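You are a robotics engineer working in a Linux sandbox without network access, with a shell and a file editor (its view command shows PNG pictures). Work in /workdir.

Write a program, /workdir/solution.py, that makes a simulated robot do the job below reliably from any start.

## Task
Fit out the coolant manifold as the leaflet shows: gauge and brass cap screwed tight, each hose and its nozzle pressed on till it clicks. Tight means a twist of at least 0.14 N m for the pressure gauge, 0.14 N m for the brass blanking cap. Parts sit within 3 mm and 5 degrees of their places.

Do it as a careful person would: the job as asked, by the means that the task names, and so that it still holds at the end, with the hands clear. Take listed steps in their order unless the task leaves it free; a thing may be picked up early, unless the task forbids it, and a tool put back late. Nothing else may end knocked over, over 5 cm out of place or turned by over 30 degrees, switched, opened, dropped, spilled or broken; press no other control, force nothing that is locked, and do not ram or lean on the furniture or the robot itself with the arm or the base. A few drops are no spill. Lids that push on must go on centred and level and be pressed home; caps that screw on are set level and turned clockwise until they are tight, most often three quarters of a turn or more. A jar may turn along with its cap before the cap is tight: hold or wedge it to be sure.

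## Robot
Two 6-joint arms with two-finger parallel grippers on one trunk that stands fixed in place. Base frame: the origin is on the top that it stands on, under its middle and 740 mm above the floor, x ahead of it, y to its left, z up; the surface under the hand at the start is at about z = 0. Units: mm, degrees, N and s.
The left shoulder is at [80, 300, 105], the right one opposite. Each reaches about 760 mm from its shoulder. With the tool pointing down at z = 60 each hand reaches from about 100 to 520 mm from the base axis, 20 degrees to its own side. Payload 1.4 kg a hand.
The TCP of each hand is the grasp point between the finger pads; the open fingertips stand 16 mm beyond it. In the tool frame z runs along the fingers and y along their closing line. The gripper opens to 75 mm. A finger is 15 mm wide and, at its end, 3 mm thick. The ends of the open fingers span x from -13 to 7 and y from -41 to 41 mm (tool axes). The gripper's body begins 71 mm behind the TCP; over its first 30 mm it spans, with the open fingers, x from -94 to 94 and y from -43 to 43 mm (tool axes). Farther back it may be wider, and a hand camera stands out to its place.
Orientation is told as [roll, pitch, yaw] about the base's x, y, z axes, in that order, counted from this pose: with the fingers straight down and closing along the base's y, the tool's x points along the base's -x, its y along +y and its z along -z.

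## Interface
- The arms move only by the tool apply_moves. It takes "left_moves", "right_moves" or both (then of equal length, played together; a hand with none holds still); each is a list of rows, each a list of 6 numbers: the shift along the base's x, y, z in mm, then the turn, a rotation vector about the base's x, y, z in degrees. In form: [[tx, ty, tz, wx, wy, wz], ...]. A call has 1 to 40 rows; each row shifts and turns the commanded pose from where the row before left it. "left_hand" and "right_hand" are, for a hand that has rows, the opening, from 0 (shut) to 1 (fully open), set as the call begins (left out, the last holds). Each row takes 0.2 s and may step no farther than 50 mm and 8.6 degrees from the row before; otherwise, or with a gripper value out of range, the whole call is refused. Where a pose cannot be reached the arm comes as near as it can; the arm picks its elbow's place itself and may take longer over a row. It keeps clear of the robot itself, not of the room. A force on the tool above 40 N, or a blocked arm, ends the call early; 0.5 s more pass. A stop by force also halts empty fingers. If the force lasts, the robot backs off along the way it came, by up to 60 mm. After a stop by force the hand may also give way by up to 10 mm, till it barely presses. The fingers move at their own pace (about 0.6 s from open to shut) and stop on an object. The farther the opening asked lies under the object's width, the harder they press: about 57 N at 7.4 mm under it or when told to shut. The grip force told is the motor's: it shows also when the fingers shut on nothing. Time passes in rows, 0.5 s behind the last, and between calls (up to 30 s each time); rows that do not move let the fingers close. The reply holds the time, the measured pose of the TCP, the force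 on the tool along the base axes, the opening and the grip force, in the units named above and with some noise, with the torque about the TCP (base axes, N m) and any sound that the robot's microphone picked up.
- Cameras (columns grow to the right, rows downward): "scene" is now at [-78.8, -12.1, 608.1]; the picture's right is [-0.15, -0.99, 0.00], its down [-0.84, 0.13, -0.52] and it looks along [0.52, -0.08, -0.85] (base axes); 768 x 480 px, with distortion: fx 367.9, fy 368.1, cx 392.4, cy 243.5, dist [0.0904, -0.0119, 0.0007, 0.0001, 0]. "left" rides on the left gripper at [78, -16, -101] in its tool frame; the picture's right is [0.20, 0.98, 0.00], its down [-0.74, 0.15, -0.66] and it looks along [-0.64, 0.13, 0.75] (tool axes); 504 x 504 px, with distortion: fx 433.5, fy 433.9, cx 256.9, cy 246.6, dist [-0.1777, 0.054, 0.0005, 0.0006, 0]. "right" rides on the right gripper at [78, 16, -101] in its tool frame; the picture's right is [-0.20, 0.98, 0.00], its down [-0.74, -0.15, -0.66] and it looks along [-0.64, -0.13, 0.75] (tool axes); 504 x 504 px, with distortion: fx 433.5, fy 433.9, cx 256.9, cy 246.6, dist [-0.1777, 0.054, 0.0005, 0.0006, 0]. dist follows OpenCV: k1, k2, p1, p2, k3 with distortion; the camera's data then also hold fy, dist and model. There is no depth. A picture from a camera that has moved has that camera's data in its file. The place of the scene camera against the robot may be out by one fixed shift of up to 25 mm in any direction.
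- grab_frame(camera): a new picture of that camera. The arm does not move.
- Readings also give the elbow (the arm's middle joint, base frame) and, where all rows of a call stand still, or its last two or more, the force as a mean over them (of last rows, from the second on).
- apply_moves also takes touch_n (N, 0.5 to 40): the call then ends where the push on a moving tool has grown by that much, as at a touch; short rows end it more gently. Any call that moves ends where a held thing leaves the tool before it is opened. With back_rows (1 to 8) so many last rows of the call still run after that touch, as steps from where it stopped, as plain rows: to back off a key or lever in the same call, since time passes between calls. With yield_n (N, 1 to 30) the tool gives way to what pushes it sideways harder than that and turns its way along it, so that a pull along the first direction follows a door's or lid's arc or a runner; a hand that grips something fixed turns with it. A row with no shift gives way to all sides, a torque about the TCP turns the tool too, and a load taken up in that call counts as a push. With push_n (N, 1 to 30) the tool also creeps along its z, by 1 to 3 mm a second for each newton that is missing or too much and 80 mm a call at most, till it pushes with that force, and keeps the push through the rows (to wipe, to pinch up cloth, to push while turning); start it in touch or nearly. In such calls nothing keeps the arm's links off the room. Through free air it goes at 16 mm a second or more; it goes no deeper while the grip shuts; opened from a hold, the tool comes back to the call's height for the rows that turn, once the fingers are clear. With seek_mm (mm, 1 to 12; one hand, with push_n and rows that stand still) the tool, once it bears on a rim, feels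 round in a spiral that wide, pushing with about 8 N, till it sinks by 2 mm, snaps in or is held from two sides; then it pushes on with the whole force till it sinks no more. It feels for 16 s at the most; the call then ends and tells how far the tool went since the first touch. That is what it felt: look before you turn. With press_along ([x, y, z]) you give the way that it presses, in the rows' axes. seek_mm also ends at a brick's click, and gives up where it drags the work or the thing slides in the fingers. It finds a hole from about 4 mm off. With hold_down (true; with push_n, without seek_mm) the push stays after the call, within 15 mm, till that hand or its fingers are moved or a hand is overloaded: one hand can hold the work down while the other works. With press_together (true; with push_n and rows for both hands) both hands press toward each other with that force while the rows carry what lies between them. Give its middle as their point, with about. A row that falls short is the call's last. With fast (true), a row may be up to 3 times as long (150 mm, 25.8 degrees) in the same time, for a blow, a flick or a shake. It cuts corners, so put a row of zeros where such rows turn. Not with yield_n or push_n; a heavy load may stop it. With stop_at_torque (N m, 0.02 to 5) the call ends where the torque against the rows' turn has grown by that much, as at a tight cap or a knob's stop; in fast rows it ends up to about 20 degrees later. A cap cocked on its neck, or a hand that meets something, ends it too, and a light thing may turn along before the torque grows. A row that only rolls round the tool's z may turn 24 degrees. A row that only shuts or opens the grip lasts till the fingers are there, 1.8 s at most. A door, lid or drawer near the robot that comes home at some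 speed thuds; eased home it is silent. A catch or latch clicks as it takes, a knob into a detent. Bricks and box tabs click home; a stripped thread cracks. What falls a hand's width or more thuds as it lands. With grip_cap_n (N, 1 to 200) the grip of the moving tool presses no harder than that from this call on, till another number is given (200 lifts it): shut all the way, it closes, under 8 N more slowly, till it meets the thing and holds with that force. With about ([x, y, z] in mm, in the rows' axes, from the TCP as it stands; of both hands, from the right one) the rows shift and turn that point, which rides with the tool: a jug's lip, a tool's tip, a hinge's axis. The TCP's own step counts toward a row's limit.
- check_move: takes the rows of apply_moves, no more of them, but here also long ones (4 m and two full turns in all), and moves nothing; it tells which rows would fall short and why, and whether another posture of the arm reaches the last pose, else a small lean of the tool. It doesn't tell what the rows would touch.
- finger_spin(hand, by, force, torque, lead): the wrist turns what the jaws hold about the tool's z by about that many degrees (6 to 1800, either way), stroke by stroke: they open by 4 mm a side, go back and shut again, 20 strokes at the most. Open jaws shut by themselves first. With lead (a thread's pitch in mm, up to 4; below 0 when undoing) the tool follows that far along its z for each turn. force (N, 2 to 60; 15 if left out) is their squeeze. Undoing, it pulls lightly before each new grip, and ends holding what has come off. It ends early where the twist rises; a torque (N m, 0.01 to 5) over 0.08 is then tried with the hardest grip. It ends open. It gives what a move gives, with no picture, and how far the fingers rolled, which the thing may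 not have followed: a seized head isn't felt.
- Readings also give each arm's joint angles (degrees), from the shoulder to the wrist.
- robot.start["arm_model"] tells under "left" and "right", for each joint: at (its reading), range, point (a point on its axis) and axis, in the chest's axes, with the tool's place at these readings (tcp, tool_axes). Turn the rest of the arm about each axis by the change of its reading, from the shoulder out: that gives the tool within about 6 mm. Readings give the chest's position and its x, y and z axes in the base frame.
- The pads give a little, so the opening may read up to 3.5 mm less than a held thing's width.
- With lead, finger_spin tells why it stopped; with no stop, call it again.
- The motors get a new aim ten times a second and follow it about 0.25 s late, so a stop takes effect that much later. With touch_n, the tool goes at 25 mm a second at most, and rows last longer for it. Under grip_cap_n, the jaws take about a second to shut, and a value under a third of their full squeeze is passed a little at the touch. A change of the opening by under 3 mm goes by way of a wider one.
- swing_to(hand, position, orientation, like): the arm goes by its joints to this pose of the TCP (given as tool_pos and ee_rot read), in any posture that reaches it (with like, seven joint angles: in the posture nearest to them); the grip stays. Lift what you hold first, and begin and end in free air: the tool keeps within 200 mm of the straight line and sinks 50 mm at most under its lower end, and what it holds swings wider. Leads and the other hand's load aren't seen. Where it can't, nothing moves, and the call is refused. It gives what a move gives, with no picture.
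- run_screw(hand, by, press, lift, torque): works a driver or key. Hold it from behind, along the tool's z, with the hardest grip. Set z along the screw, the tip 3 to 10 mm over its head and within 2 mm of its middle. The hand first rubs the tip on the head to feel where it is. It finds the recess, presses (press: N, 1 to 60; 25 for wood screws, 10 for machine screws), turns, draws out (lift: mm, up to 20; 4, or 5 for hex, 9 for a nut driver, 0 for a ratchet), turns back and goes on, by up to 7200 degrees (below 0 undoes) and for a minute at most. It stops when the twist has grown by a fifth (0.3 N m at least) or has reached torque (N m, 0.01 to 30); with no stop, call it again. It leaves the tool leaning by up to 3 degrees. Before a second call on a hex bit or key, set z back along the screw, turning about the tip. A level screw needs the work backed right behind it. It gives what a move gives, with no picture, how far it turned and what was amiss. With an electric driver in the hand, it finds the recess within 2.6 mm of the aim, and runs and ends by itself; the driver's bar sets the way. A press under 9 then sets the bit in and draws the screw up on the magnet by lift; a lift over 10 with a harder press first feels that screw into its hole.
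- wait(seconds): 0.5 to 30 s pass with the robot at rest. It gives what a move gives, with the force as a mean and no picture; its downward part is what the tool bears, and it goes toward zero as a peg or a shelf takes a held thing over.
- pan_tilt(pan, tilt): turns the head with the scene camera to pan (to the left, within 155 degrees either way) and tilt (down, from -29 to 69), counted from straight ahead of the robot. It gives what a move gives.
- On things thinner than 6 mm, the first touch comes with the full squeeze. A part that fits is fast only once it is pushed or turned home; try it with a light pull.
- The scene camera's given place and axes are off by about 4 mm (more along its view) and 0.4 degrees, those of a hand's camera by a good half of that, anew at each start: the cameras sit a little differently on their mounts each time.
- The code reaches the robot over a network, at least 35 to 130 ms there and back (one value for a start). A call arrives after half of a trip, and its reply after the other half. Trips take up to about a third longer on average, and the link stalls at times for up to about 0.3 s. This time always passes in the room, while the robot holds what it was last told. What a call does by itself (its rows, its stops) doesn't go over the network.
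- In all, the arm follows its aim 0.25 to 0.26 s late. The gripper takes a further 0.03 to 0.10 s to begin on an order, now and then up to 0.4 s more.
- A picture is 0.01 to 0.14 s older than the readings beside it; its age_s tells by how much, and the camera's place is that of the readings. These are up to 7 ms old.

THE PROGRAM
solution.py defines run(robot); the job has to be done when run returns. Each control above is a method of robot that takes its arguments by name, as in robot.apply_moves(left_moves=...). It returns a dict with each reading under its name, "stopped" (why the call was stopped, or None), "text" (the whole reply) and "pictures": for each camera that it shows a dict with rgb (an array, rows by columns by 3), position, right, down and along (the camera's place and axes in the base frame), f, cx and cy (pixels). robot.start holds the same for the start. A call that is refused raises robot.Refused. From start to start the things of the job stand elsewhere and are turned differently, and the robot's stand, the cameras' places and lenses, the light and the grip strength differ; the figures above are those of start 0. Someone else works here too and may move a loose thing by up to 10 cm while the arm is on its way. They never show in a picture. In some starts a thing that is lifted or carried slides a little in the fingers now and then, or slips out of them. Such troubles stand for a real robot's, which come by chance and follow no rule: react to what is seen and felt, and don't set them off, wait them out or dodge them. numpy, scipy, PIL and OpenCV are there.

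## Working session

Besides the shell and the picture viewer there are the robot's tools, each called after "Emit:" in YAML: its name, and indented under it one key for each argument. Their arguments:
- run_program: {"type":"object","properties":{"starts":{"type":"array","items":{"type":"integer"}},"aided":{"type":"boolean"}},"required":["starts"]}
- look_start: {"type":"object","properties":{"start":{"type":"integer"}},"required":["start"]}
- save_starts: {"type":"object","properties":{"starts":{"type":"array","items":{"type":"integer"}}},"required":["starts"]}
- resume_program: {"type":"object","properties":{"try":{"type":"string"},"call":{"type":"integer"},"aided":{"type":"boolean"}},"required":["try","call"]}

Start 0 reads:
time_s: 0.0
left_tool_pos: [397.2, 296.3, 121.0]
left_ee_rot: [-0.4, 1.5, 0.0]
left_contact_force: [0.0, -0.1, -0.5]
left_moment: [-0.03, 0.0, -0.03]
left_opening: 75.2
left_gripper_force: 0.0
left_joint angles: [0.4, 26.0, 0.0, 73.8, 81.7, 89.6, 0.3]
left_elbow: [197.2, 298.7, 341.5]
right_tool_pos: [398.9, -297.1, 126.8]
right_ee_rot: [0.2, 1.3, -0.2]
right_contact_force: [0.2, -0.2, -0.7]
right_moment: [-0.01, 0.0, -0.02]
right_opening: 75.0
right_gripper_force: 0.1
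right_joint angles: [0.3, 26.4, 0.0, 71.8, 83.1, 89.8, 0.5]
right_elbow: [197.6, -299.8, 339.9]
chest position: [0.1, -0.1, 105.1]
chest axes: [[1.0, 0.0, 0.0], [0.0, 1.0, 0.0], [0.0, 0.0, 1.0]]
head pan, tilt: [-8.5, 58.4]
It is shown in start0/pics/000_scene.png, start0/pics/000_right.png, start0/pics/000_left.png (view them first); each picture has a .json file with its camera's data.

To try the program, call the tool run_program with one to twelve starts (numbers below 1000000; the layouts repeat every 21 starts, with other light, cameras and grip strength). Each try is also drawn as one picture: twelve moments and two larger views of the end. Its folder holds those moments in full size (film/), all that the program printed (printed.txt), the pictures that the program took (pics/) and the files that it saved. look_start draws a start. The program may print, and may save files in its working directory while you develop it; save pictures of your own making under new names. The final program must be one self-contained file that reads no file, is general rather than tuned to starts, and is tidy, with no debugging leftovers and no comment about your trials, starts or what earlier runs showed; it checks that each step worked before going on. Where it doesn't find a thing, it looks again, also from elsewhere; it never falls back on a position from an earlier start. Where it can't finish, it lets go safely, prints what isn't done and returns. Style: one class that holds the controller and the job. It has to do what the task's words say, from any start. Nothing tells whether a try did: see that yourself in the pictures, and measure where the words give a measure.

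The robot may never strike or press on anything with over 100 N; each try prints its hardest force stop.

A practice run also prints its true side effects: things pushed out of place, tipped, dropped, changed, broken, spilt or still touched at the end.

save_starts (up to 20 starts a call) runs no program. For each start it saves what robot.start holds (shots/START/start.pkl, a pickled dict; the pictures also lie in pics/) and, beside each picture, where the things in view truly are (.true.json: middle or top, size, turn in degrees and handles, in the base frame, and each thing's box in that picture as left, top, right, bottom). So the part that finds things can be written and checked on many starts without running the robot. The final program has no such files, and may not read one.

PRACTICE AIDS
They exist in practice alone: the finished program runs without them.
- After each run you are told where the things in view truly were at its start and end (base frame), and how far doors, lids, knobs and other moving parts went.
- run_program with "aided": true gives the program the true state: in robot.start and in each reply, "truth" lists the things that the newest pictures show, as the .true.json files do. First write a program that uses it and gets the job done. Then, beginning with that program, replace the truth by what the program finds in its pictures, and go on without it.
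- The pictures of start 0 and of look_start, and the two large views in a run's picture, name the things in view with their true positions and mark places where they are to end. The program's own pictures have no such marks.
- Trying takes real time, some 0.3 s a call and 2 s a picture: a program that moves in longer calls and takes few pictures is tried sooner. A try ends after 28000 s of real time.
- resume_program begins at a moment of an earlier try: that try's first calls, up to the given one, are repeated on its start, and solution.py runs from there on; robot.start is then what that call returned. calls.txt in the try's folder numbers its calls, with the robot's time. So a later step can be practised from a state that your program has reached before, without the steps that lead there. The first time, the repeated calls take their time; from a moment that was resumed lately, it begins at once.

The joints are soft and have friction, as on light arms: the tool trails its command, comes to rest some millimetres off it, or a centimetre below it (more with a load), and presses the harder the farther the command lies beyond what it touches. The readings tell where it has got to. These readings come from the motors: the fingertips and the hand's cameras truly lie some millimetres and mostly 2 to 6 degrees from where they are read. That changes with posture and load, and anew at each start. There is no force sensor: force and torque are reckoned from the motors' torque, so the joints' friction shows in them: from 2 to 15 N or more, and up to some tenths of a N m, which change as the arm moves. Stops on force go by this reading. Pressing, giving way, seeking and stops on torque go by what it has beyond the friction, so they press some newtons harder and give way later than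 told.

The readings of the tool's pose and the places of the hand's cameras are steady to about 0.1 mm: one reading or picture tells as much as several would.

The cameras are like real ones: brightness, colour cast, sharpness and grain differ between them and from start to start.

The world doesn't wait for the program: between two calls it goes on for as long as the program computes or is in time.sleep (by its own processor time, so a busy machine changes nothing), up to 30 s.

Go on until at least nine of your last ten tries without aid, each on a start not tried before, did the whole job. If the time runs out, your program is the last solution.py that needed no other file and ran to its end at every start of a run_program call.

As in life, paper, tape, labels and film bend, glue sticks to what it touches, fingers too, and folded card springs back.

```bash
cd /workdir; ls -laR . | head -50; nproc; free -g; python3 -c "import cv2, scipy, numpy; print(cv2.__version__, scipy.__version__, numpy.__version__)"; python3 --version
```

```text
.:
total 16
drwxr-xr-x  4 agent agent 4096 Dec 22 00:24 .
drwxr-xr-x 22 root  root  4096 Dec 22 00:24 ..
drwxr-xr-x  2 agent agent 4096 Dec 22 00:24 pics
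drwxr-xr-x  3 agent agent 4096 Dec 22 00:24 start0

./pics:
total 8
drwxr-xr-x 2 agent agent 4096 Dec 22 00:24 .
drwxr-xr-x 4 agent agent 4096 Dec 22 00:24 ..

./start0:
total 12
drwxr-xr-x 3 agent agent 4096 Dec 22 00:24 .
drwxr-xr-x 4 agent agent 4096 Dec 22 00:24 ..
drwxr-xr-x 2 agent agent 4096 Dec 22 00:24 pics

./start0/pics:
total 1044
drwxr-xr-x 2 agent agent   4096 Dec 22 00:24 .
drwxr-xr-x 3 agent agent   4096 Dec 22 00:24 ..
-rw-r--r-- 1 agent agent    272 Jan  1  1970 000_left.json
-rw-r--r-- 1 agent agent 291244 Jan  1  1970 000_left.png
-rw-r--r-- 1 agent agent    274 Jan  1  1970 000_right.json
-rw-r--r-- 1 agent agent 292466 Jan  1  1970 000_right.png
-rw-r--r-- 1 agent agent    272 Jan  1  1970 000_scene.json
-rw-r--r-- 1 agent agent 457575 Jan  1  1970 000_scene.png
2
               total        used        free      shared  buff/cache   available
Mem:               3           0           3           0           0           3
Swap:              0           0           0
4.12.0 1.16.1 2.3.5
Python 3.13.15
```

View /workdir/start0/pics/000_scene.png

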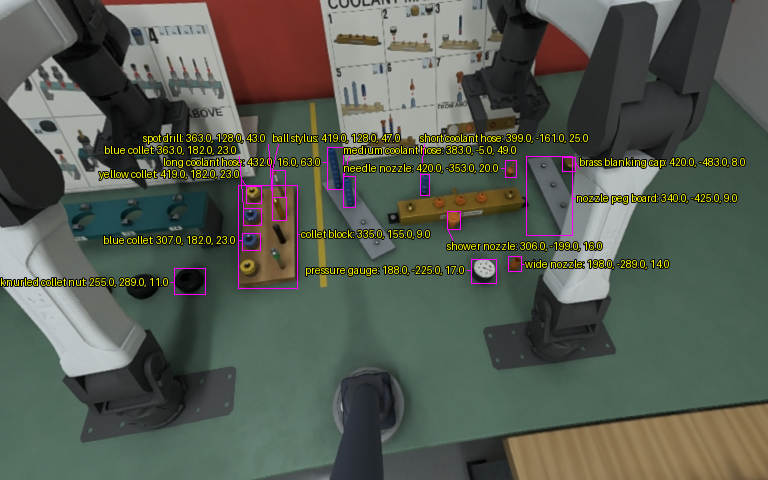

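View /workdir/start0/pics/000_right.png

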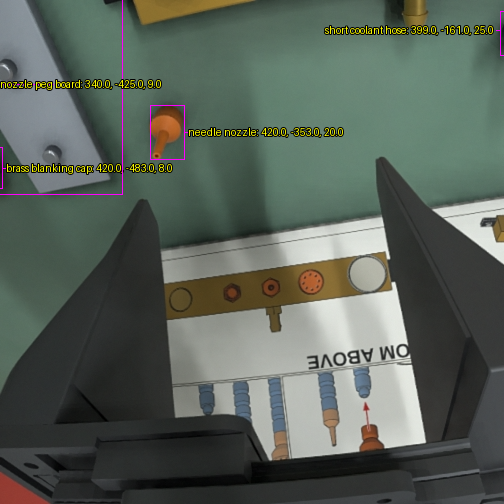

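View /workdir/start0/pics/000_left.png

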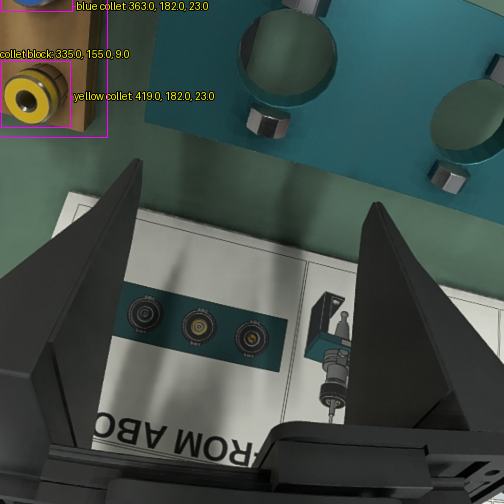

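Emit:
save_starts:
  starts: [0,1,2,3,4,5,6,7,8,9,10,11,12,13,14,15,16,17,18,19]

```text
shots/0: start.pkl, pics/000_scene.true.json, pics/000_right.true.json, pics/000_left.true.json
shots/1: start.pkl, pics/000_scene.true.json, pics/000_right.true.json, pics/000_left.true.json
shots/2: start.pkl, pics/000_scene.true.json, pics/000_right.true.json, pics/000_left.true.json
shots/3: start.pkl, pics/000_scene.true.json, pics/000_right.true.json, pics/000_left.true.json
shots/4: start.pkl, pics/000_scene.true.json, pics/000_right.true.json, pics/000_left.true.json
shots/5: start.pkl, pics/000_scene.true.json, pics/000_right.true.json, pics/000_left.true.json
shots/6: start.pkl, pics/000_scene.true.json, pics/000_right.true.json, pics/000_left.true.json
shots/7: start.pkl, pics/000_scene.true.json, pics/000_right.true.json, pics/000_left.true.json
shots/8: start.pkl, pics/000_scene.true.json, pics/000_right.true.json, pics/000_left.true.json
shots/9: start.pkl, pics/000_scene.true.json, pics/000_right.true.json, pics/000_left.true.json
shots/10: start.pkl, pics/000_scene.true.json, pics/000_right.true.json, pics/000_left.true.json
shots/11: start.pkl, pics/000_scene.true.json, pics/000_right.true.json, pics/000_left.true.json
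shots/12: start.pkl, pics/000_scene.true.json, pics/000_right.true.json, pics/000_left.true.json
shots/13: start.pkl, pics/000_scene.true.json, pics/000_right.true.json, pics/000_left.true.json
shots/14: start.pkl, pics/000_scene.true.json, pics/000_right.true.json, pics/000_left.true.json
shots/15: start.pkl, pics/000_scene.true.json, pics/000_right.true.json, pics/000_left.true.json
shots/16: start.pkl, pics/000_scene.true.json, pics/000_right.true.json, pics/000_left.true.json
shots/17: start.pkl, pics/000_scene.true.json, pics/000_right.true.json, pics/000_left.true.json
shots/18: start.pkl, pics/000_scene.true.json, pics/000_right.true.json, pics/000_left.true.json
shots/19: start.pkl, pics/000_scene.true.json, pics/000_right.true.json, pics/000_left.true.json
```

```bash
cd /workdir; cat start0/pics/*.json
```

```text
{"position": [320.9, 281.4, 223.1], "right": [-0.202, 0.9794, -0.0008], "down": [0.7563, 0.1565, 0.6353], "along": [0.6223, 0.1277, -0.7723], "f": 433.5, "cx": 256.9, "cy": 246.6, "fy": 433.9, "dist": [-0.1777, 0.054, 0.0005, 0.0006, 0], "model": "radial", "age_s": 0.041}{"position": [323.7, -280.5, 228.9], "right": [0.2062, 0.9785, -0.001], "down": [0.7538, -0.1582, 0.6379], "along": [0.6239, -0.1324, -0.7701], "f": 433.5, "cx": 256.9, "cy": 246.6, "fy": 433.9, "dist": [-0.1777, 0.054, 0.0005, 0.0006, 0], "model": "radial", "age_s": 0.019}{"position": [-78.8, -12.1, 608.1], "right": [-0.147, -0.9891, 0.0], "down": [-0.8426, 0.1252, -0.5238], "along": [0.5181, -0.077, -0.8518], "f": 367.9, "cx": 392.4, "cy": 243.5, "fy": 368.1, "dist": [0.0904, -0.0119, 0.0007, 0.0001, 0], "model": "radial", "age_s": 0.032}
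```

```bash
cd /workdir; ls shots/0 shots/0/pics; cat shots/0/pics/000_scene.true.json; echo; python3 -c "
import pickle
d=pickle.load(open('shots/0/start.pkl','rb'))
for k,v in d.items():
    if k=='pictures':
        for c,p in v.items(): print(c,{a:(b if a!='rgb' else b.shape) for a,b in p.items()})
    else: print(k,':',v)
"
```

```text
shots/0:
pics
start.pkl

shots/0/pics:
000_left.json
000_left.png
000_left.true.json
000_right.json
000_right.png
000_right.true.json
000_scene.json
000_scene.png
000_scene.true.json
{"time_s": 0.0, "things": [{"name": "pressure gauge", "centre": [188.0, -225.0, 17.0], "size": [40.0, 40.0, 34.0], "yaw": 12.0, "tilt": 0, "foot_top_z": [0.0, 34.0], "box": [471, 259, 496, 283]}, {"name": "brass blanking cap", "centre": [420.0, -483.0, 8.0], "size": [26.0, 26.0, 16.0], "yaw": -177.0, "tilt": 0, "foot_top_z": [0.0, 16.0], "box": [562, 157, 575, 171]}, {"name": "long coolant hose", "centre": [432.0, 16.0, 63.0], "size": [17.0, 17.0, 107.0], "yaw": -67.0, "tilt": 0, "foot_top_z": [10.0, 117.0], "box": [327, 147, 343, 189]}, {"name": "medium coolant hose", "centre": [383.0, -5.0, 49.0], "size": [17.0, 17.0, 79.0], "yaw": -67.0, "tilt": 0, "foot_top_z": [10.0, 89.0], "box": [343, 176, 355, 207]}, {"name": "short coolant hose", "centre": [399.0, -161.0, 25.0], "size": [17.0, 17.0, 51.0], "yaw": 22.0, "tilt": 0, "foot_top_z": [0.0, 51.0], "box": [420, 174, 429, 195]}, {"name": "needle nozzle", "centre": [420.0, -353.0, 20.0], "size": [17.0, 17.0, 40.0], "yaw": 165.0, "tilt": 0, "foot_top_z": [0.0, 40.0], "box": [505, 160, 516, 177]}, {"name": "shower nozzle", "centre": [306.0, -199.0, 16.0], "size": [26.0, 26.0, 32.0], "yaw": 20.0, "tilt": 0, "foot_top_z": [0.0, 32.0], "box": [447, 211, 460, 229]}, {"name": "wide nozzle", "centre": [198.0, -289.0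, 14.0], "size": [17.0, 17.0, 28.0], "yaw": 86.0, "tilt": 0, "foot_top_z": [0.0, 28.0], "box": [508, 256, 521, 271]}, {"name": "yellow collet", "centre": [419.0, 182.0, 23.0], "size": [26.0, 26.0, 34.0], "yaw": -90.0, "tilt": 0, "foot_top_z": [6.0, 40.0], "box": [246, 186, 261, 203]}, {"name": "blue collet", "centre": [363.0, 182.0, 23.0], "size": [26.0, 26.0, 34.0], "yaw": -90.0, "tilt": 0, "foot_top_z": [6.0, 40.0], "box": [243, 208, 261, 225]}, {"name": "blue collet", "centre": [307.0, 182.0, 23.0], "size": [26.0, 26.0, 34.0], "yaw": -90.0, "tilt": 0, "foot_top_z": [6.0, 40.0], "box": [242, 233, 260, 250]}, {"name": "knurled collet nut", "centre": [255.0, 289.0, 11.0], "size": [42.0, 42.0, 21.0], "yaw": -90.0, "tilt": 0, "foot_top_z": [0.0, 21.0], "box": [174, 268, 205, 294]}, {"name": "nozzle peg board", "centre": [340.0, -425.0, 9.0], "size": [52.0, 216.0, 17.0], "yaw": -90.0, "tilt": 0, "foot_top_z": [0.0, 17.0], "box": [526, 156, 572, 235]}, {"name": "ball stylus", "centre": [419.0, 128.0, 47.0], "size": [8.0, 8.0, 81.0], "yaw": -90.0, "tilt": 0, "foot_top_z": [6.0, 87.0], "box": [272, 170, 285, 197]}, {"name": "spot drill", "centre": [363.0, 128.0, 43.0], "size": [12.0, 12.0, 74.0], "yaw": -90.0, "tilt": 0, "foot_top_z": [6.0, 80.0], "box": [272, 197, 286, 220]}, {"name": "collet block", "centre": [335.0, 155.0, 9.0], "size": [96.0, 212.0, 18.0], "yaw": -90.0, "tilt": 0, "foot_top_z": [0.0, 18.0], "box": [238, 185, 297, 288]}]}
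stopped : None
text : time_s: 0.0
left_tool_pos: [397.2, 296.3, 121.0]
left_ee_rot: [-0.4, 1.5, 0.0]
left_contact_force: [0.0, -0.1, -0.5]
left_moment: [-0.03, 0.0, -0.03]
left_opening: 75.2
left_gripper_force: 0.0
left_joint angles: [0.4, 26.0, 0.0, 73.8, 81.7, 89.6, 0.3]
left_elbow: [197.2, 298.7, 341.5]
right_tool_pos: [398.9, -297.1, 126.8]
right_ee_rot: [0.2, 1.3, -0.2]
right_contact_force: [0.2, -0.2, -0.7]
right_moment: [-0.01, 0.0, -0.02]
right_opening: 75.0
right_gripper_force: 0.1
right_joint angles: [0.3, 26.4, 0.0, 71.8, 83.1, 89.8, 0.5]
right_elbow: [197.6, -299.8, 339.9]
chest position: [0.1, -0.1, 105.1]
chest axes: [[1.0, 0.0, 0.0], [0.0, 1.0, 0.0], [0.0, 0.0, 1.0]]
head pan, tilt: [-8.5, 58.4]
time_s : 0.0
left_tool_pos : [397.2, 296.3, 121.0]
left_ee_rot : [-0.4, 1.5, 0.0]
left_contact_force : [0.0, -0.1, -0.5]
left_moment : [-0.03, 0.0, -0.03]
left_opening : 75.2
left_gripper_force : 0.0
left_joint angles : [0.4, 26.0, 0.0, 73.8, 81.7, 89.6, 0.3]
left_elbow : [197.2, 298.7, 341.5]
right_tool_pos : [398.9, -297.1, 126.8]
right_ee_rot : [0.2, 1.3, -0.2]
right_contact_force : [0.2, -0.2, -0.7]
right_moment : [-0.01, 0.0, -0.02]
right_opening : 75.0
right_gripper_force : 0.1
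right_joint angles : [0.3, 26.4, 0.0, 71.8, 83.1, 89.8, 0.5]
right_elbow : [197.6, -299.8, 339.9]
chest position : [0.1, -0.1, 105.1]
chest axes : [[1.0, 0.0, 0.0], [0.0, 1.0, 0.0], [0.0, 0.0, 1.0]]
head pan, tilt : [-8.5, 58.4]
scene {'position': array([-78.8, -12.1, 608.1]), 'right': array([-0.147 , -0.9891,  0.    ]), 'down': array([-0.8426,  0.1252, -0.5238]), 'along': array([ 0.5181, -0.077 , -0.8518]), 'f': 367.9, 'cx': 392.4, 'cy': 243.5, 'fy': 368.1, 'dist': array([ 0.0904, -0.0119,  0.0007,  0.0001,  0.    ]), 'model': 'radial', 'age_s': 0.032, 'rgb': (480, 768, 3)}
right {'position': array([ 323.7, -280.5,  228.9]), 'right': array([ 0.2062,  0.9785, -0.001 ]), 'down': array([ 0.7538, -0.1582,  0.6379]), 'along': array([ 0.6239, -0.1324, -0.7701]), 'f': 433.5, 'cx': 256.9, 'cy': 246.6, 'fy': 433.9, 'dist': array([-0.1777,  0.054 ,  0.0005,  0.0006,  0.    ]), 'model': 'radial', 'age_s': 0.019, 'rgb': (504, 504, 3)}
left {'position': array([320.9, 281.4, 223.1]), 'right': array([-2.020e-01,  9.794e-01, -8.000e-04]), 'down': array([0.7563, 0.1565, 0.6353]), 'along': array([ 0.6223,  0.1277, -0.7723]), 'f': 433.5, 'cx': 256.9, 'cy': 246.6, 'fy': 433.9, 'dist': array([-0.1777,  0.054 ,  0.0005,  0.0006,  0.    ]), 'model': 'radial', 'age_s': 0.041, 'rgb': (504, 504, 3)}
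arm_model : {'left': {'at': [0.39, 25.97, 0.0, 73.76, 81.74, 89.57, 0.34], 'range': [[-148.0, 173.0], [-88.0, 118.0], [0.0, 0.0], [2.0, 175.0], [-88.0, 88.0], [2.0, 178.0], [-118.0, 118.0]], 'point': [[60.0, 300.0, -40.9], [80.0, 299.8, 0.0], [80.0, 299.8, 0.0], [195.6, 299.1, 237.4], [447.2, 297.4, 255.1], [484.8, 297.1, 180.1], [444.4, 297.2, 145.9]], 'axis': [[0.0, 0.0, -1.0], [0.0067, 1.0, 0.0], [0.0, 0.0, 0.0], [0.0067, 1.0, 0.0], [0.0067, 1.0, 0.0], [0.9997, -0.0067, -0.0256], [0.0256, 0.0073, 0.9996]], 'slides': [False, False, False, False, False, False, False], 'tcp': [397.1, 296.2, 16.0], 'tool_axes': [[-0.9997, 0.0008, 0.0256], [0.0006, 1.0, -0.0074], [-0.0256, -0.0073, -0.9996]]}, 'right': {'at': [0.33, 26.41, 0.0, 71.77, 83.14, 89.81, 0.5], 'range': [[-148.0, 173.0], [-88.0, 118.0], [0.0, 0.0], [2.0, 175.0], [-88.0, 88.0], [2.0, 178.0], [-118.0, 118.0]], 'point': [[60.0, -300.0, -40.9], [80.0, -299.9, 0.0], [80.0, -299.9, 0.0], [197.4, -299.2, 236.5], [448.5, -297.7, 261.0], [486.3, -297.5, 186.1], [446.0, -297.7, 151.8]], 'axis': [[0.0, 0.0, 1.0], [-0.0058, 1.0, 0.0], [0.0, 0.0, 0.0], [-0.0058, 1.0, 0.0], [-0.0058, 1.0, 0.0], [-0.9997, -0.0058, 0.023], [-0.023, 0.0033, -0.9997]], 'slides': [False, False, False, False, False, False, False], 'tcp': [398.9, -297.1, 21.8], 'tool_axes': [[-0.9997, 0.0029, 0.023], [0.003, 1.0, 0.0032], [-0.023, 0.0033, -0.9997]]}}
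```

```bash
cd /workdir; mkdir -p dev tmp; cat > dev/mont.py <<'E'
import cv2, numpy as np, sys
def mont(files, cols, out, scale=1.0, labels=None):
    ims=[cv2.imread(f) if isinstance(f,str) else f for f in files]
    ims=[cv2.resize(i,None,fx=scale,fy=scale,interpolation=cv2.INTER_CUBIC if scale>1 else cv2.INTER_AREA) for i in ims]
    h=max(i.shape[0] for i in ims); w=max(i.shape[1] for i in ims)
    rows=(len(ims)+cols-1)//cols
    M=np.zeros((rows*h,cols*w,3),np.uint8)
    for k,i in enumerate(ims):
        if labels: 
            i=i.copy(); cv2.putText(i,str(labels[k]),(4,16),cv2.FONT_HERSHEY_SIMPLEX,0.5,(0,255,255),1,cv2.LINE_AA)
        M[k//cols*h:k//cols*h+i.shape[0],k%cols*w:k%cols*w+i.shape[1]]=i
    cv2.imwrite(out,M)
E
python3 -c "
import sys; sys.path.insert(0,'dev')
from mont import *
for g in range(4):
    s=list(range(g*6,min(20,g*6+6)))
    mont([f'shots/{i}/pics/000_scene.png' for i in s],2,f'tmp/m{g}.png',1,s)
"
python3 - <<'E'
import json
for i in range(20):
    print('--',i)
    seen=set()
    for c in ['scene','left','right']:
        d=json.load(open(f'/workdir/shots/{i}/pics/000_{c}.true.json'))
        for t in d['things']:
            k=(t['name'],tuple(t['centre']))
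            if k in seen: continue
            seen.add(k)
            if any(w in t['name'] for w in ['collet','drill','stylus']): continue
            print('  ',t['name'],t['centre'],t['size'],t['yaw'],t['tilt'],t['foot_top_z']) if i<4 else print('  ',t['name'],[int(x) for x in t['centre']],end=';')
    print()
E
```

```text
-- 0
   pressure gauge [188.0, -225.0, 17.0] [40.0, 40.0, 34.0] 12.0 0 [0.0, 34.0]
   brass blanking cap [420.0, -483.0, 8.0] [26.0, 26.0, 16.0] -177.0 0 [0.0, 16.0]
   long coolant hose [432.0, 16.0, 63.0] [17.0, 17.0, 107.0] -67.0 0 [10.0, 117.0]
   medium coolant hose [383.0, -5.0, 49.0] [17.0, 17.0, 79.0] -67.0 0 [10.0, 89.0]
   short coolant hose [399.0, -161.0, 25.0] [17.0, 17.0, 51.0] 22.0 0 [0.0, 51.0]
   needle nozzle [420.0, -353.0, 20.0] [17.0, 17.0, 40.0] 165.0 0 [0.0, 40.0]
   shower nozzle [306.0, -199.0, 16.0] [26.0, 26.0, 32.0] 20.0 0 [0.0, 32.0]
   wide nozzle [198.0, -289.0, 14.0] [17.0, 17.0, 28.0] 86.0 0 [0.0, 28.0]
   nozzle peg board [340.0, -425.0, 9.0] [52.0, 216.0, 17.0] -90.0 0 [0.0, 17.0]

-- 1
   pressure gauge [187.0, -47.0, 17.0] [40.0, 40.0, 34.0] -102.0 0 [0.0, 34.0]
   brass blanking cap [419.0, -242.0, 8.0] [26.0, 26.0, 16.0] -146.0 0 [0.0, 16.0]
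   long coolant hose [424.0, -58.0, 63.0] [17.0, 17.0, 107.0] -103.0 0 [10.0, 117.0]
   medium coolant hose [371.0, -46.0, 49.0] [17.0, 17.0, 79.0] -103.0 0 [10.0, 89.0]
   short coolant hose [132.0, -12.0, 25.0] [17.0, 17.0, 51.0] -122.0 0 [0.0, 51.0]
   needle nozzle [427.0, -303.0, 20.0] [17.0, 17.0, 40.0] 18.0 0 [0.0, 40.0]
   wide nozzle [298.0, -221.0, 14.0] [17.0, 17.0, 28.0] 149.0 0 [0.0, 28.0]
   nozzle peg board [340.0, -425.0, 9.0] [52.0, 216.0, 17.0] -90.0 0 [0.0, 17.0]

-- 2
   pressure gauge [436.0, -100.0, 17.0] [40.0, 40.0, 34.0] -51.0 0 [0.0, 34.0]
   brass blanking cap [414.0, -241.0, 8.0] [26.0, 26.0, 16.0] -37.0 0 [0.0, 16.0]
   long coolant hose [289.0, -25.0, 63.0] [17.0, 17.0, 107.0] -61.0 0 [10.0, 117.0]
   medium coolant hose [241.0, -51.0, 49.0] [17.0, 17.0, 79.0] -61.0 0 [10.0, 89.0]
   short coolant hose [245.0, -188.0, 25.0] [17.0, 17.0, 51.0] 161.0 0 [0.0, 51.0]
   shower nozzle [227.0, -267.0, 16.0] [26.0, 26.0, 32.0] -132.0 0 [0.0, 32.0]
   nozzle peg board [340.0, -425.0, 9.0] [52.0, 216.0, 17.0] -90.0 0 [0.0, 17.0]
   engraving point [307.0, 128.0, 42.0] [12.0, 12.0, 71.0] -90.0 0 [6.0, 77.0]

-- 3
   pressure gauge [239.0, -349.0, 17.0] [40.0, 40.0, 34.0] -4.0 0 [0.0, 34.0]
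   brass blanking cap [235.0, -186.0, 8.0] [26.0, 26.0, 16.0] -88.0 0 [0.0, 16.0]
   long coolant hose [421.0, -51.0, 63.0] [17.0, 17.0, 107.0] -101.0 0 [10.0, 117.0]
   medium coolant hose [368.0, -41.0, 49.0] [17.0, 17.0, 79.0] -101.0 0 [10.0, 89.0]
   short coolant hose [178.0, -135.0, 25.0] [17.0, 17.0, 51.0] -49.0 0 [0.0, 51.0]
   needle nozzle [272.0, -267.0, 20.0] [17.0, 17.0, 40.0] 138.0 0 [0.0, 40.0]
   shower nozzle [443.0, -166.0, 16.0] [26.0, 26.0, 32.0] -111.0 0 [0.0, 32.0]
   wide nozzle [455.0, -257.0, 14.0] [17.0, 17.0, 28.0] 166.0 0 [0.0, 28.0]
   nozzle peg board [340.0, -425.0, 9.0] [52.0, 216.0, 17.0] -90.0 0 [0.0, 17.0]

-- 4
   pressure gauge [458, 69, 17];   brass blanking cap [412, -292, 8];   long coolant hose [331, -26, 63];   medium coolant hose [280, -44, 49];   short coolant hose [348, -165, 25];   needle nozzle [231, -263, 20];   wide nozzle [125, -270, 14];   coolant manifold leaflet [557, -260, 133];   tool holder leaflet [539, 400, 133];   nozzle peg board [290, -425, 9];
-- 5
   pressure gauge [89, -47, 17];   brass blanking cap [119, -108, 8];   long coolant hose [374, -33, 63];   medium coolant hose [320, -34, 49];   short coolant hose [443, 69, 25];   needle nozzle [359, -113, 20];   shower nozzle [371, -352, 16];   wide nozzle [348, -188, 14];   coolant manifold leaflet [540, -238, 133];   tool holder leaflet [539, 400, 133];   nozzle peg board [290, -425, 9];
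-- 6
   pressure gauge [445, -71, 17];   long coolant hose [305, -44, 63];   medium coolant hose [254, -60, 49];   short coolant hose [247, -154, 25];   shower nozzle [232, -255, 16];   wide nozzle [279, -343, 14];   nozzle peg board [340, -425, 9];
-- 7
   pressure gauge [128, -121, 17];   brass blanking cap [208, -434, 14];   long coolant hose [290, -43, 63];   medium coolant hose [236, -42, 49];   short coolant hose [233, -205, 25];   needle nozzle [336, -502, 20];   shower nozzle [381, -514, 16];   wide nozzle [366, -270, 14];   tool holder leaflet [539, 400, 133];
-- 8
   pressure gauge [426, -109, 17];   brass blanking cap [240, -246, 8];   long coolant hose [532, 121, 63];   medium coolant hose [480, 108, 49];   short coolant hose [210, -75, 25];   needle nozzle [412, -167, 20];   shower nozzle [224, -149, 16];   wide nozzle [288, -205, 14];   nozzle peg board [340, -325, 9];   engraving point [307, 228, 42];
-- 9
   pressure gauge [231, -99, 17];   brass blanking cap [166, -169, 8];   long coolant hose [493, 56, 63];   medium coolant hose [441, 70, 49];   short coolant hose [106, -85, 25];   needle nozzle [254, -308, 20];   shower nozzle [433, -176, 16];   wide nozzle [273, -258, 14];   nozzle peg board [340, -375, 9];   engraving point [307, 178, 42];
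-- 10
   pressure gauge [248, -170, 17];   brass blanking cap [432, -255, 8];   long coolant hose [407, -5, 63];   medium coolant hose [354, -10, 49];   short coolant hose [279, -113, 25];   needle nozzle [173, -326, 20];   nozzle peg board [340, -425, 9];
-- 11
   pressure gauge [214, 326, 17];   brass blanking cap [205, 155, 8];   long coolant hose [525, 251, 63];   medium coolant hose [497, 297, 49];   short coolant hose [407, 164, 25];   needle nozzle [344, 142, 20];   shower nozzle [345, 64, 16];   wide nozzle [135, -72, 14];   hose peg board [482, 320, 9];   engraving point [520, 439, 42];   edge finder [480, 479, 45];
-- 12
   pressure gauge [173, -213, 17];   brass blanking cap [354, -356, 13];   long coolant hose [403, -13, 63];   medium coolant hose [349, -13, 49];   short coolant hose [242, -209, 25];   needle nozzle [419, -203, 20];   shower nozzle [258, -503, 16];   nozzle peg board [339, -412, 9];
-- 13
   pressure gauge [306, -220, 17];   brass blanking cap [129, 13, 8];   long coolant hose [382, 121, 63];   medium coolant hose [328, 121, 49];   short coolant hose [365, -121, 25];   needle nozzle [285, -233, 6];   shower nozzle [250, -393, 16];   wide nozzle [322, -286, 24];   hose peg board [301, 121, 9];   nozzle peg board [268, -306, 9];   coolant manifold leaflet [508, -156, 133];
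-- 14
   pressure gauge [433, -264, 17];   brass blanking cap [172, -329, 8];   long coolant hose [366, -28, 63];   medium coolant hose [319, -3, 49];   short coolant hose [423, -161, 25];   needle nozzle [223, -220, 20];   shower nozzle [284, -318, 16];   wide nozzle [249, -117, 14];   coolant manifold leaflet [574, -293, 133];   nozzle peg board [340, -425, 9];
-- 15
   pressure gauge [426, -250, 17];   brass blanking cap [253, -231, 8];   long coolant hose [529, -11, 63];   medium coolant hose [475, -7, 49];   short coolant hose [58, -117, 25];   needle nozzle [270, -186, 20];   shower nozzle [258, -311, 16];   wide nozzle [183, -239, 14];   nozzle peg board [340, -425, 9];
-- 16
   pressure gauge [244, -305, 17];   brass blanking cap [176, -198, 8];   long coolant hose [289, -11, 63];   medium coolant hose [238, -27, 49];   short coolant hose [417, 14, 25];   needle nozzle [251, -198, 20];   shower nozzle [275, -518, 16];   nozzle peg board [340, -425, 9];
-- 17
   pressure gauge [311, 330, 17];   brass blanking cap [233, 277, 8];   long coolant hose [520, 325, 63];   medium coolant hose [474, 353, 49];   short coolant hose [237, 374, 25];   needle nozzle [389, 164, 20];   shower nozzle [149, 178, 16];   wide nozzle [-8, 196, 14];   hose peg board [451, 367, 9];   edge finder [480, 479, 45];   coolant manifold leaflet [471, 23, 133];
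-- 18
   pressure gauge [428, -287, 17];   brass blanking cap [137, -271, 8];   long coolant hose [357, -46, 63];   medium coolant hose [306, -27, 49];   short coolant hose [273, -292, 25];   needle nozzle [249, -128, 20];   wide nozzle [201, -372, 14];   nozzle peg board [340, -425, 9];
-- 19
   pressure gauge [448, -122, 17];   brass blanking cap [378, -71, 8];   long coolant hose [520, 93, 63];   medium coolant hose [466, 91, 49];   short coolant hose [283, -195, 8];   needle nozzle [350, -411, 20];   shower nozzle [211, -192, 16];   wide nozzle [264, -348, 24];   engraving point [307, 228, 42];
```

View /workdir/tmp/m0.png

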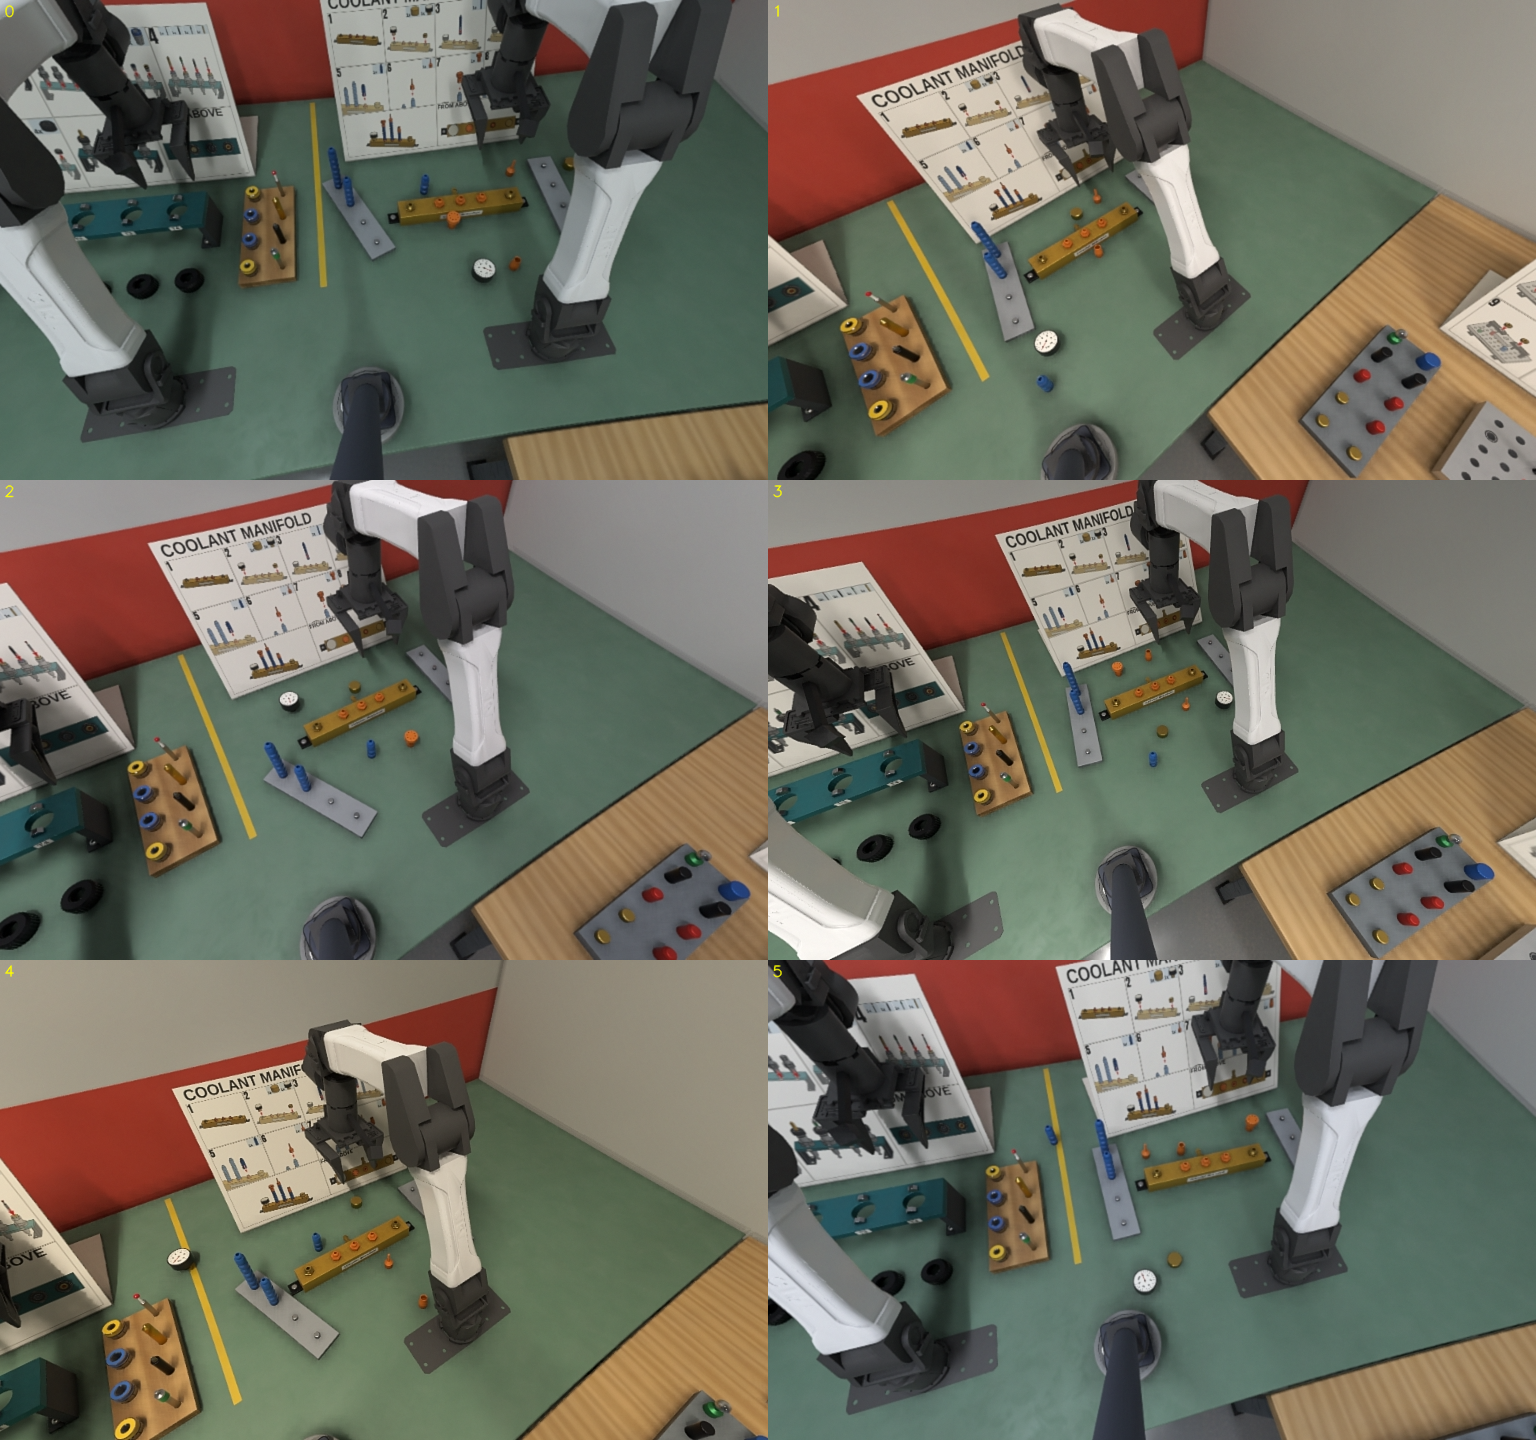

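View /workdir/tmp/m1.png

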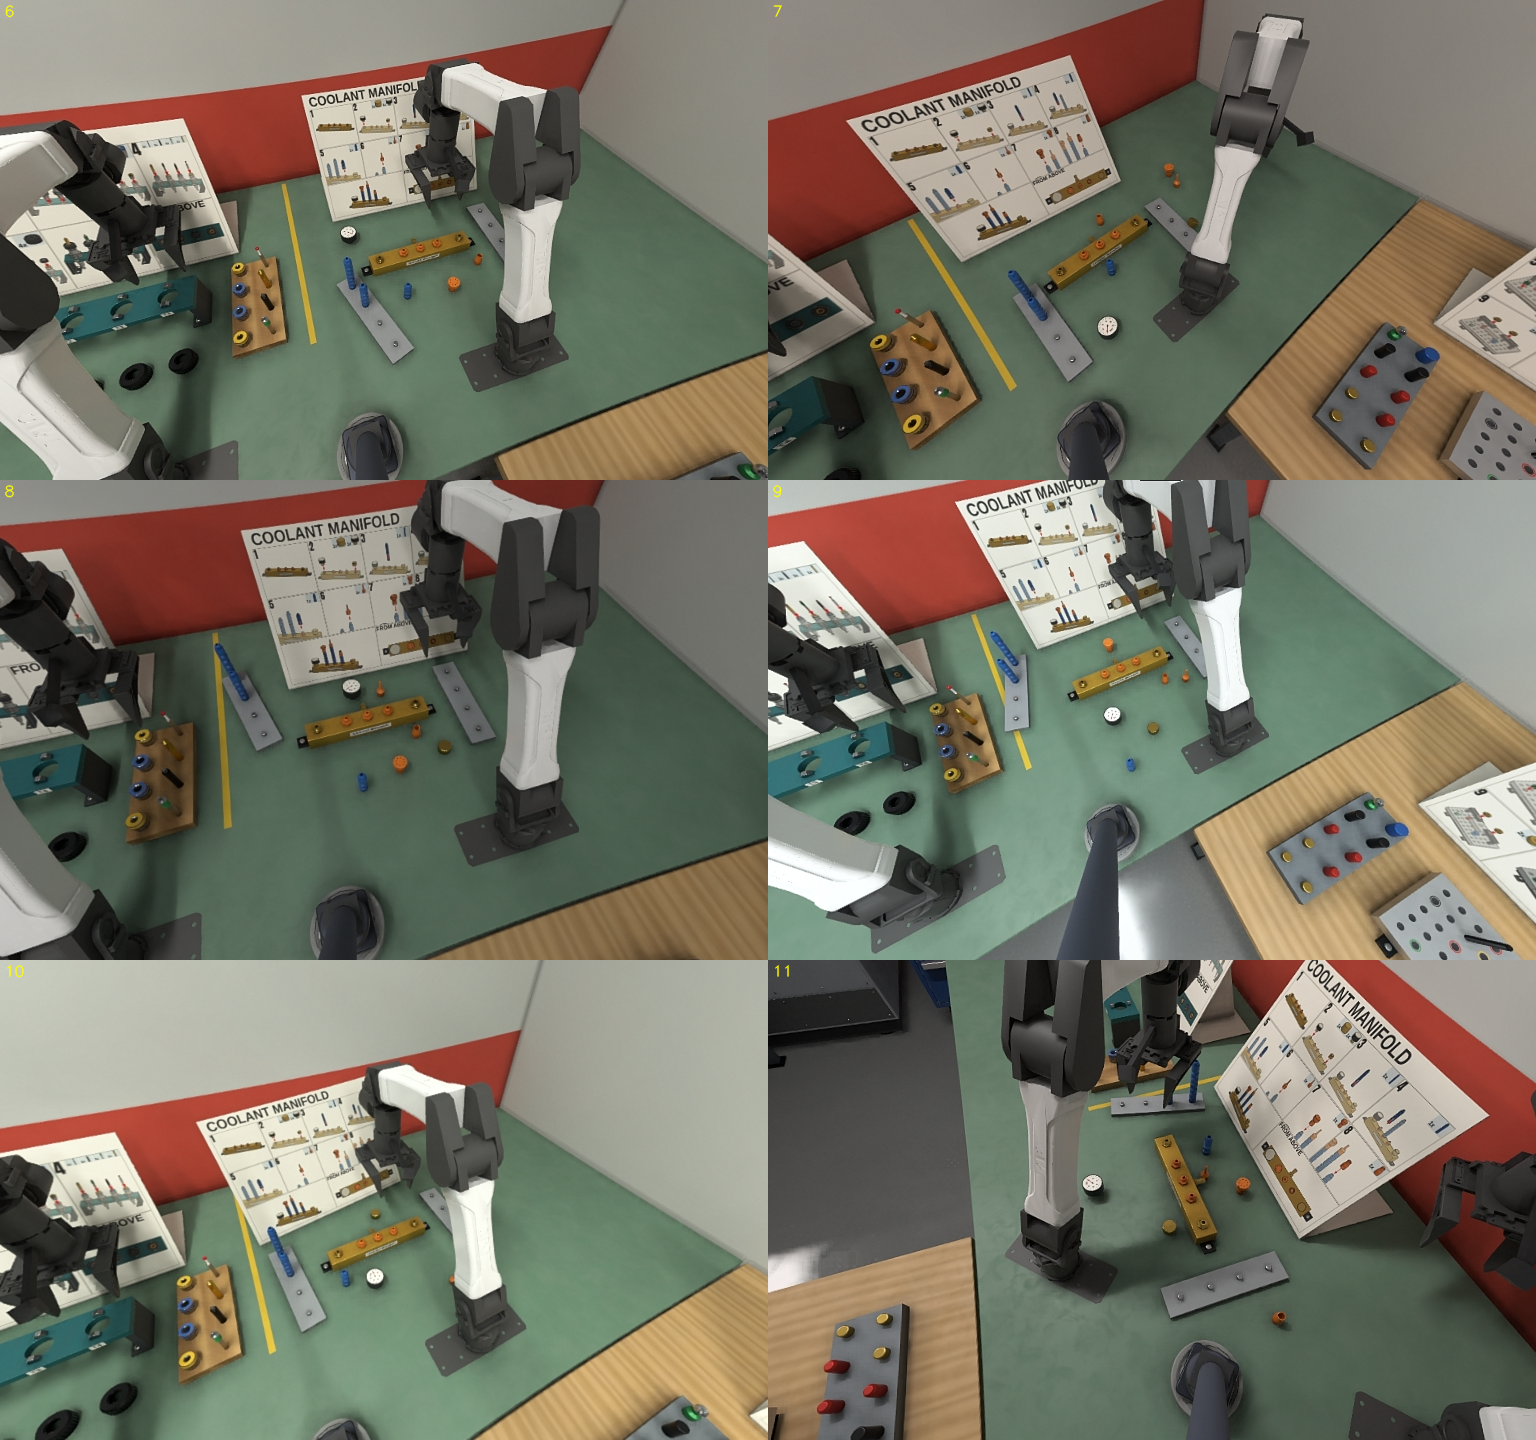

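View /workdir/tmp/m2.png

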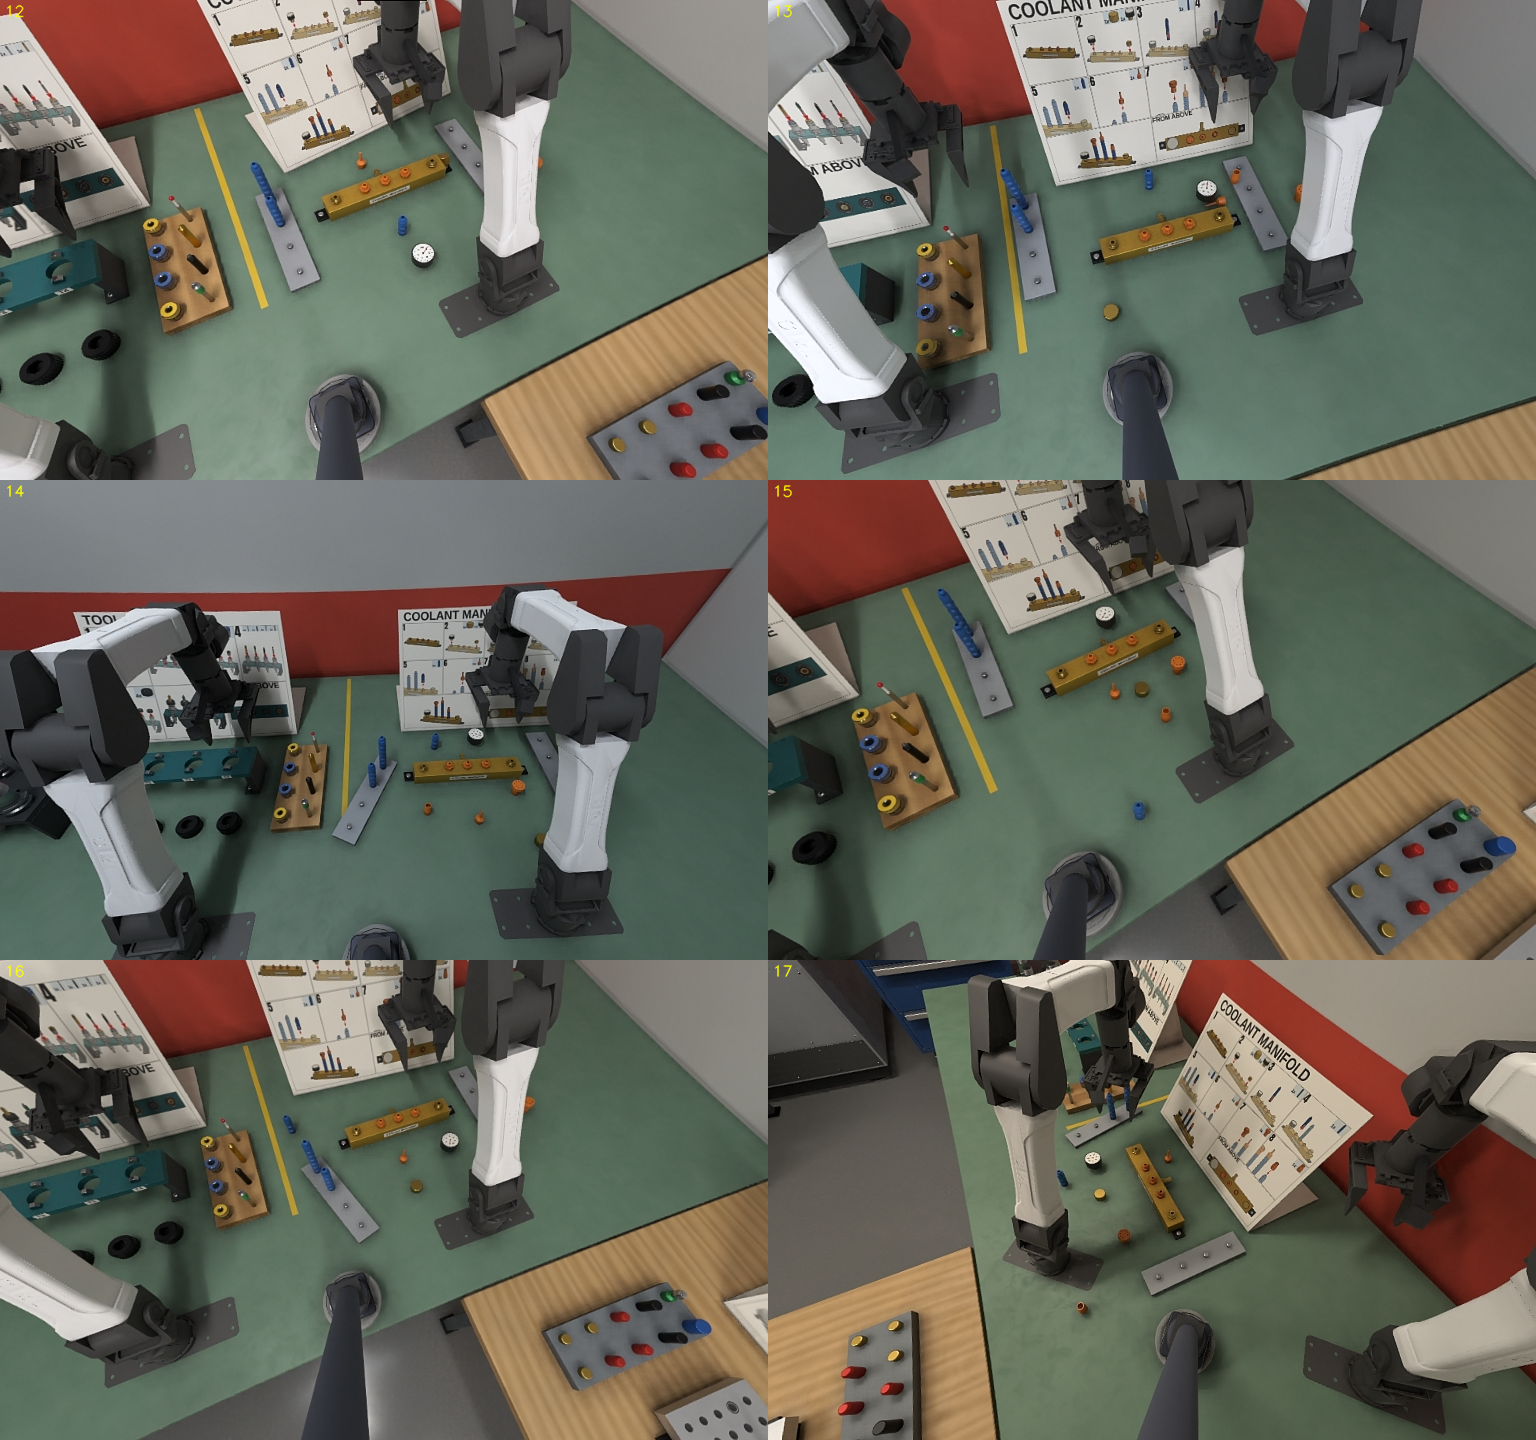

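View /workdir/tmp/m3.png

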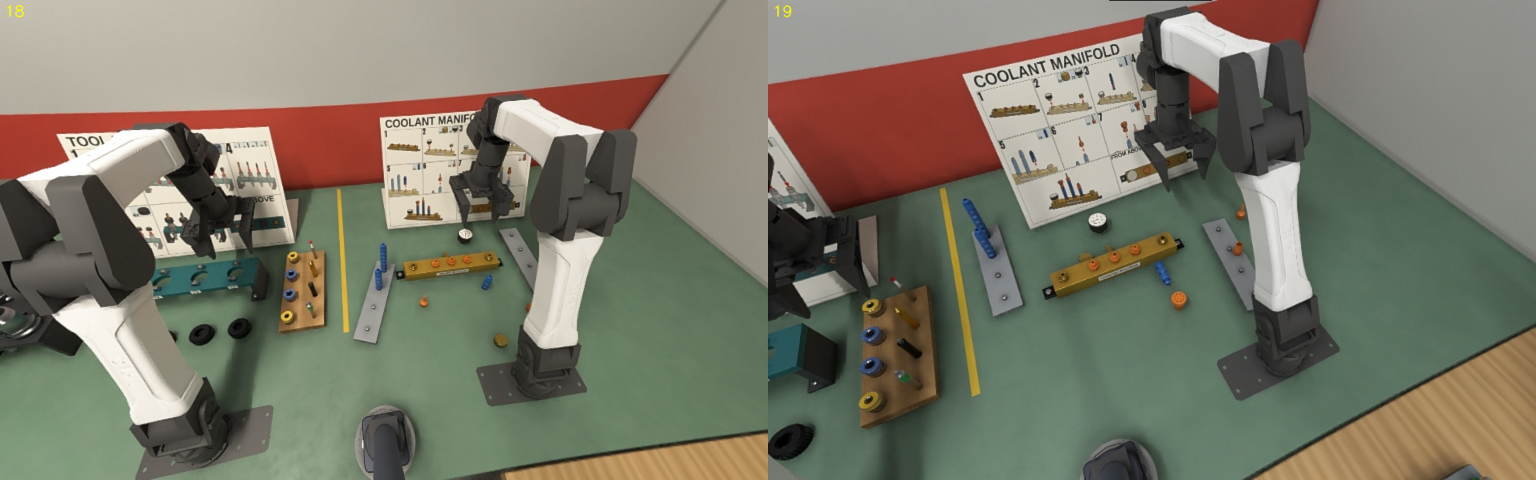

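Emit:
look_start:
  start: 20

```text
time_s: 0.0
left_tool_pos: [398.1, 299.2, 116.3]
left_ee_rot: [0.5, 1.1, 0.2]
left_contact_force: [0.4, -0.5, 0.3]
left_moment: [0.0, -0.02, 0.02]
left_opening: 75.1
left_gripper_force: 0.0
left_joint angles: [0.3, 25.8, 0.0, 75.1, 80.3, 90.5, 0.5]
left_elbow: [195.6, 298.8, 344.0]
right_tool_pos: [397.2, -296.7, 118.1]
right_ee_rot: [0.3, 2.0, 0.0]
right_contact_force: [0.5, 0.6, -0.1]
right_moment: [-0.02, -0.05, 0.02]
right_opening: 75.1
right_gripper_force: 0.0
right_joint angles: [0.4, 26.6, 0.0, 73.6, 81.9, 89.7, 0.4]
right_elbow: [198.5, -297.1, 342.2]
chest position: [-0.1, 0.0, 104.9]
chest axes: [[1.0, 0.0, 0.0], [0.0, 1.0, 0.0], [0.0, 0.0, 1.0]]
head pan, tilt: [-4.6, 58.6]
pictures: runs/002_start20/pics/000_scene.png, runs/002_start20/pics/000_right.png, runs/002_start20/pics/000_left.png
```

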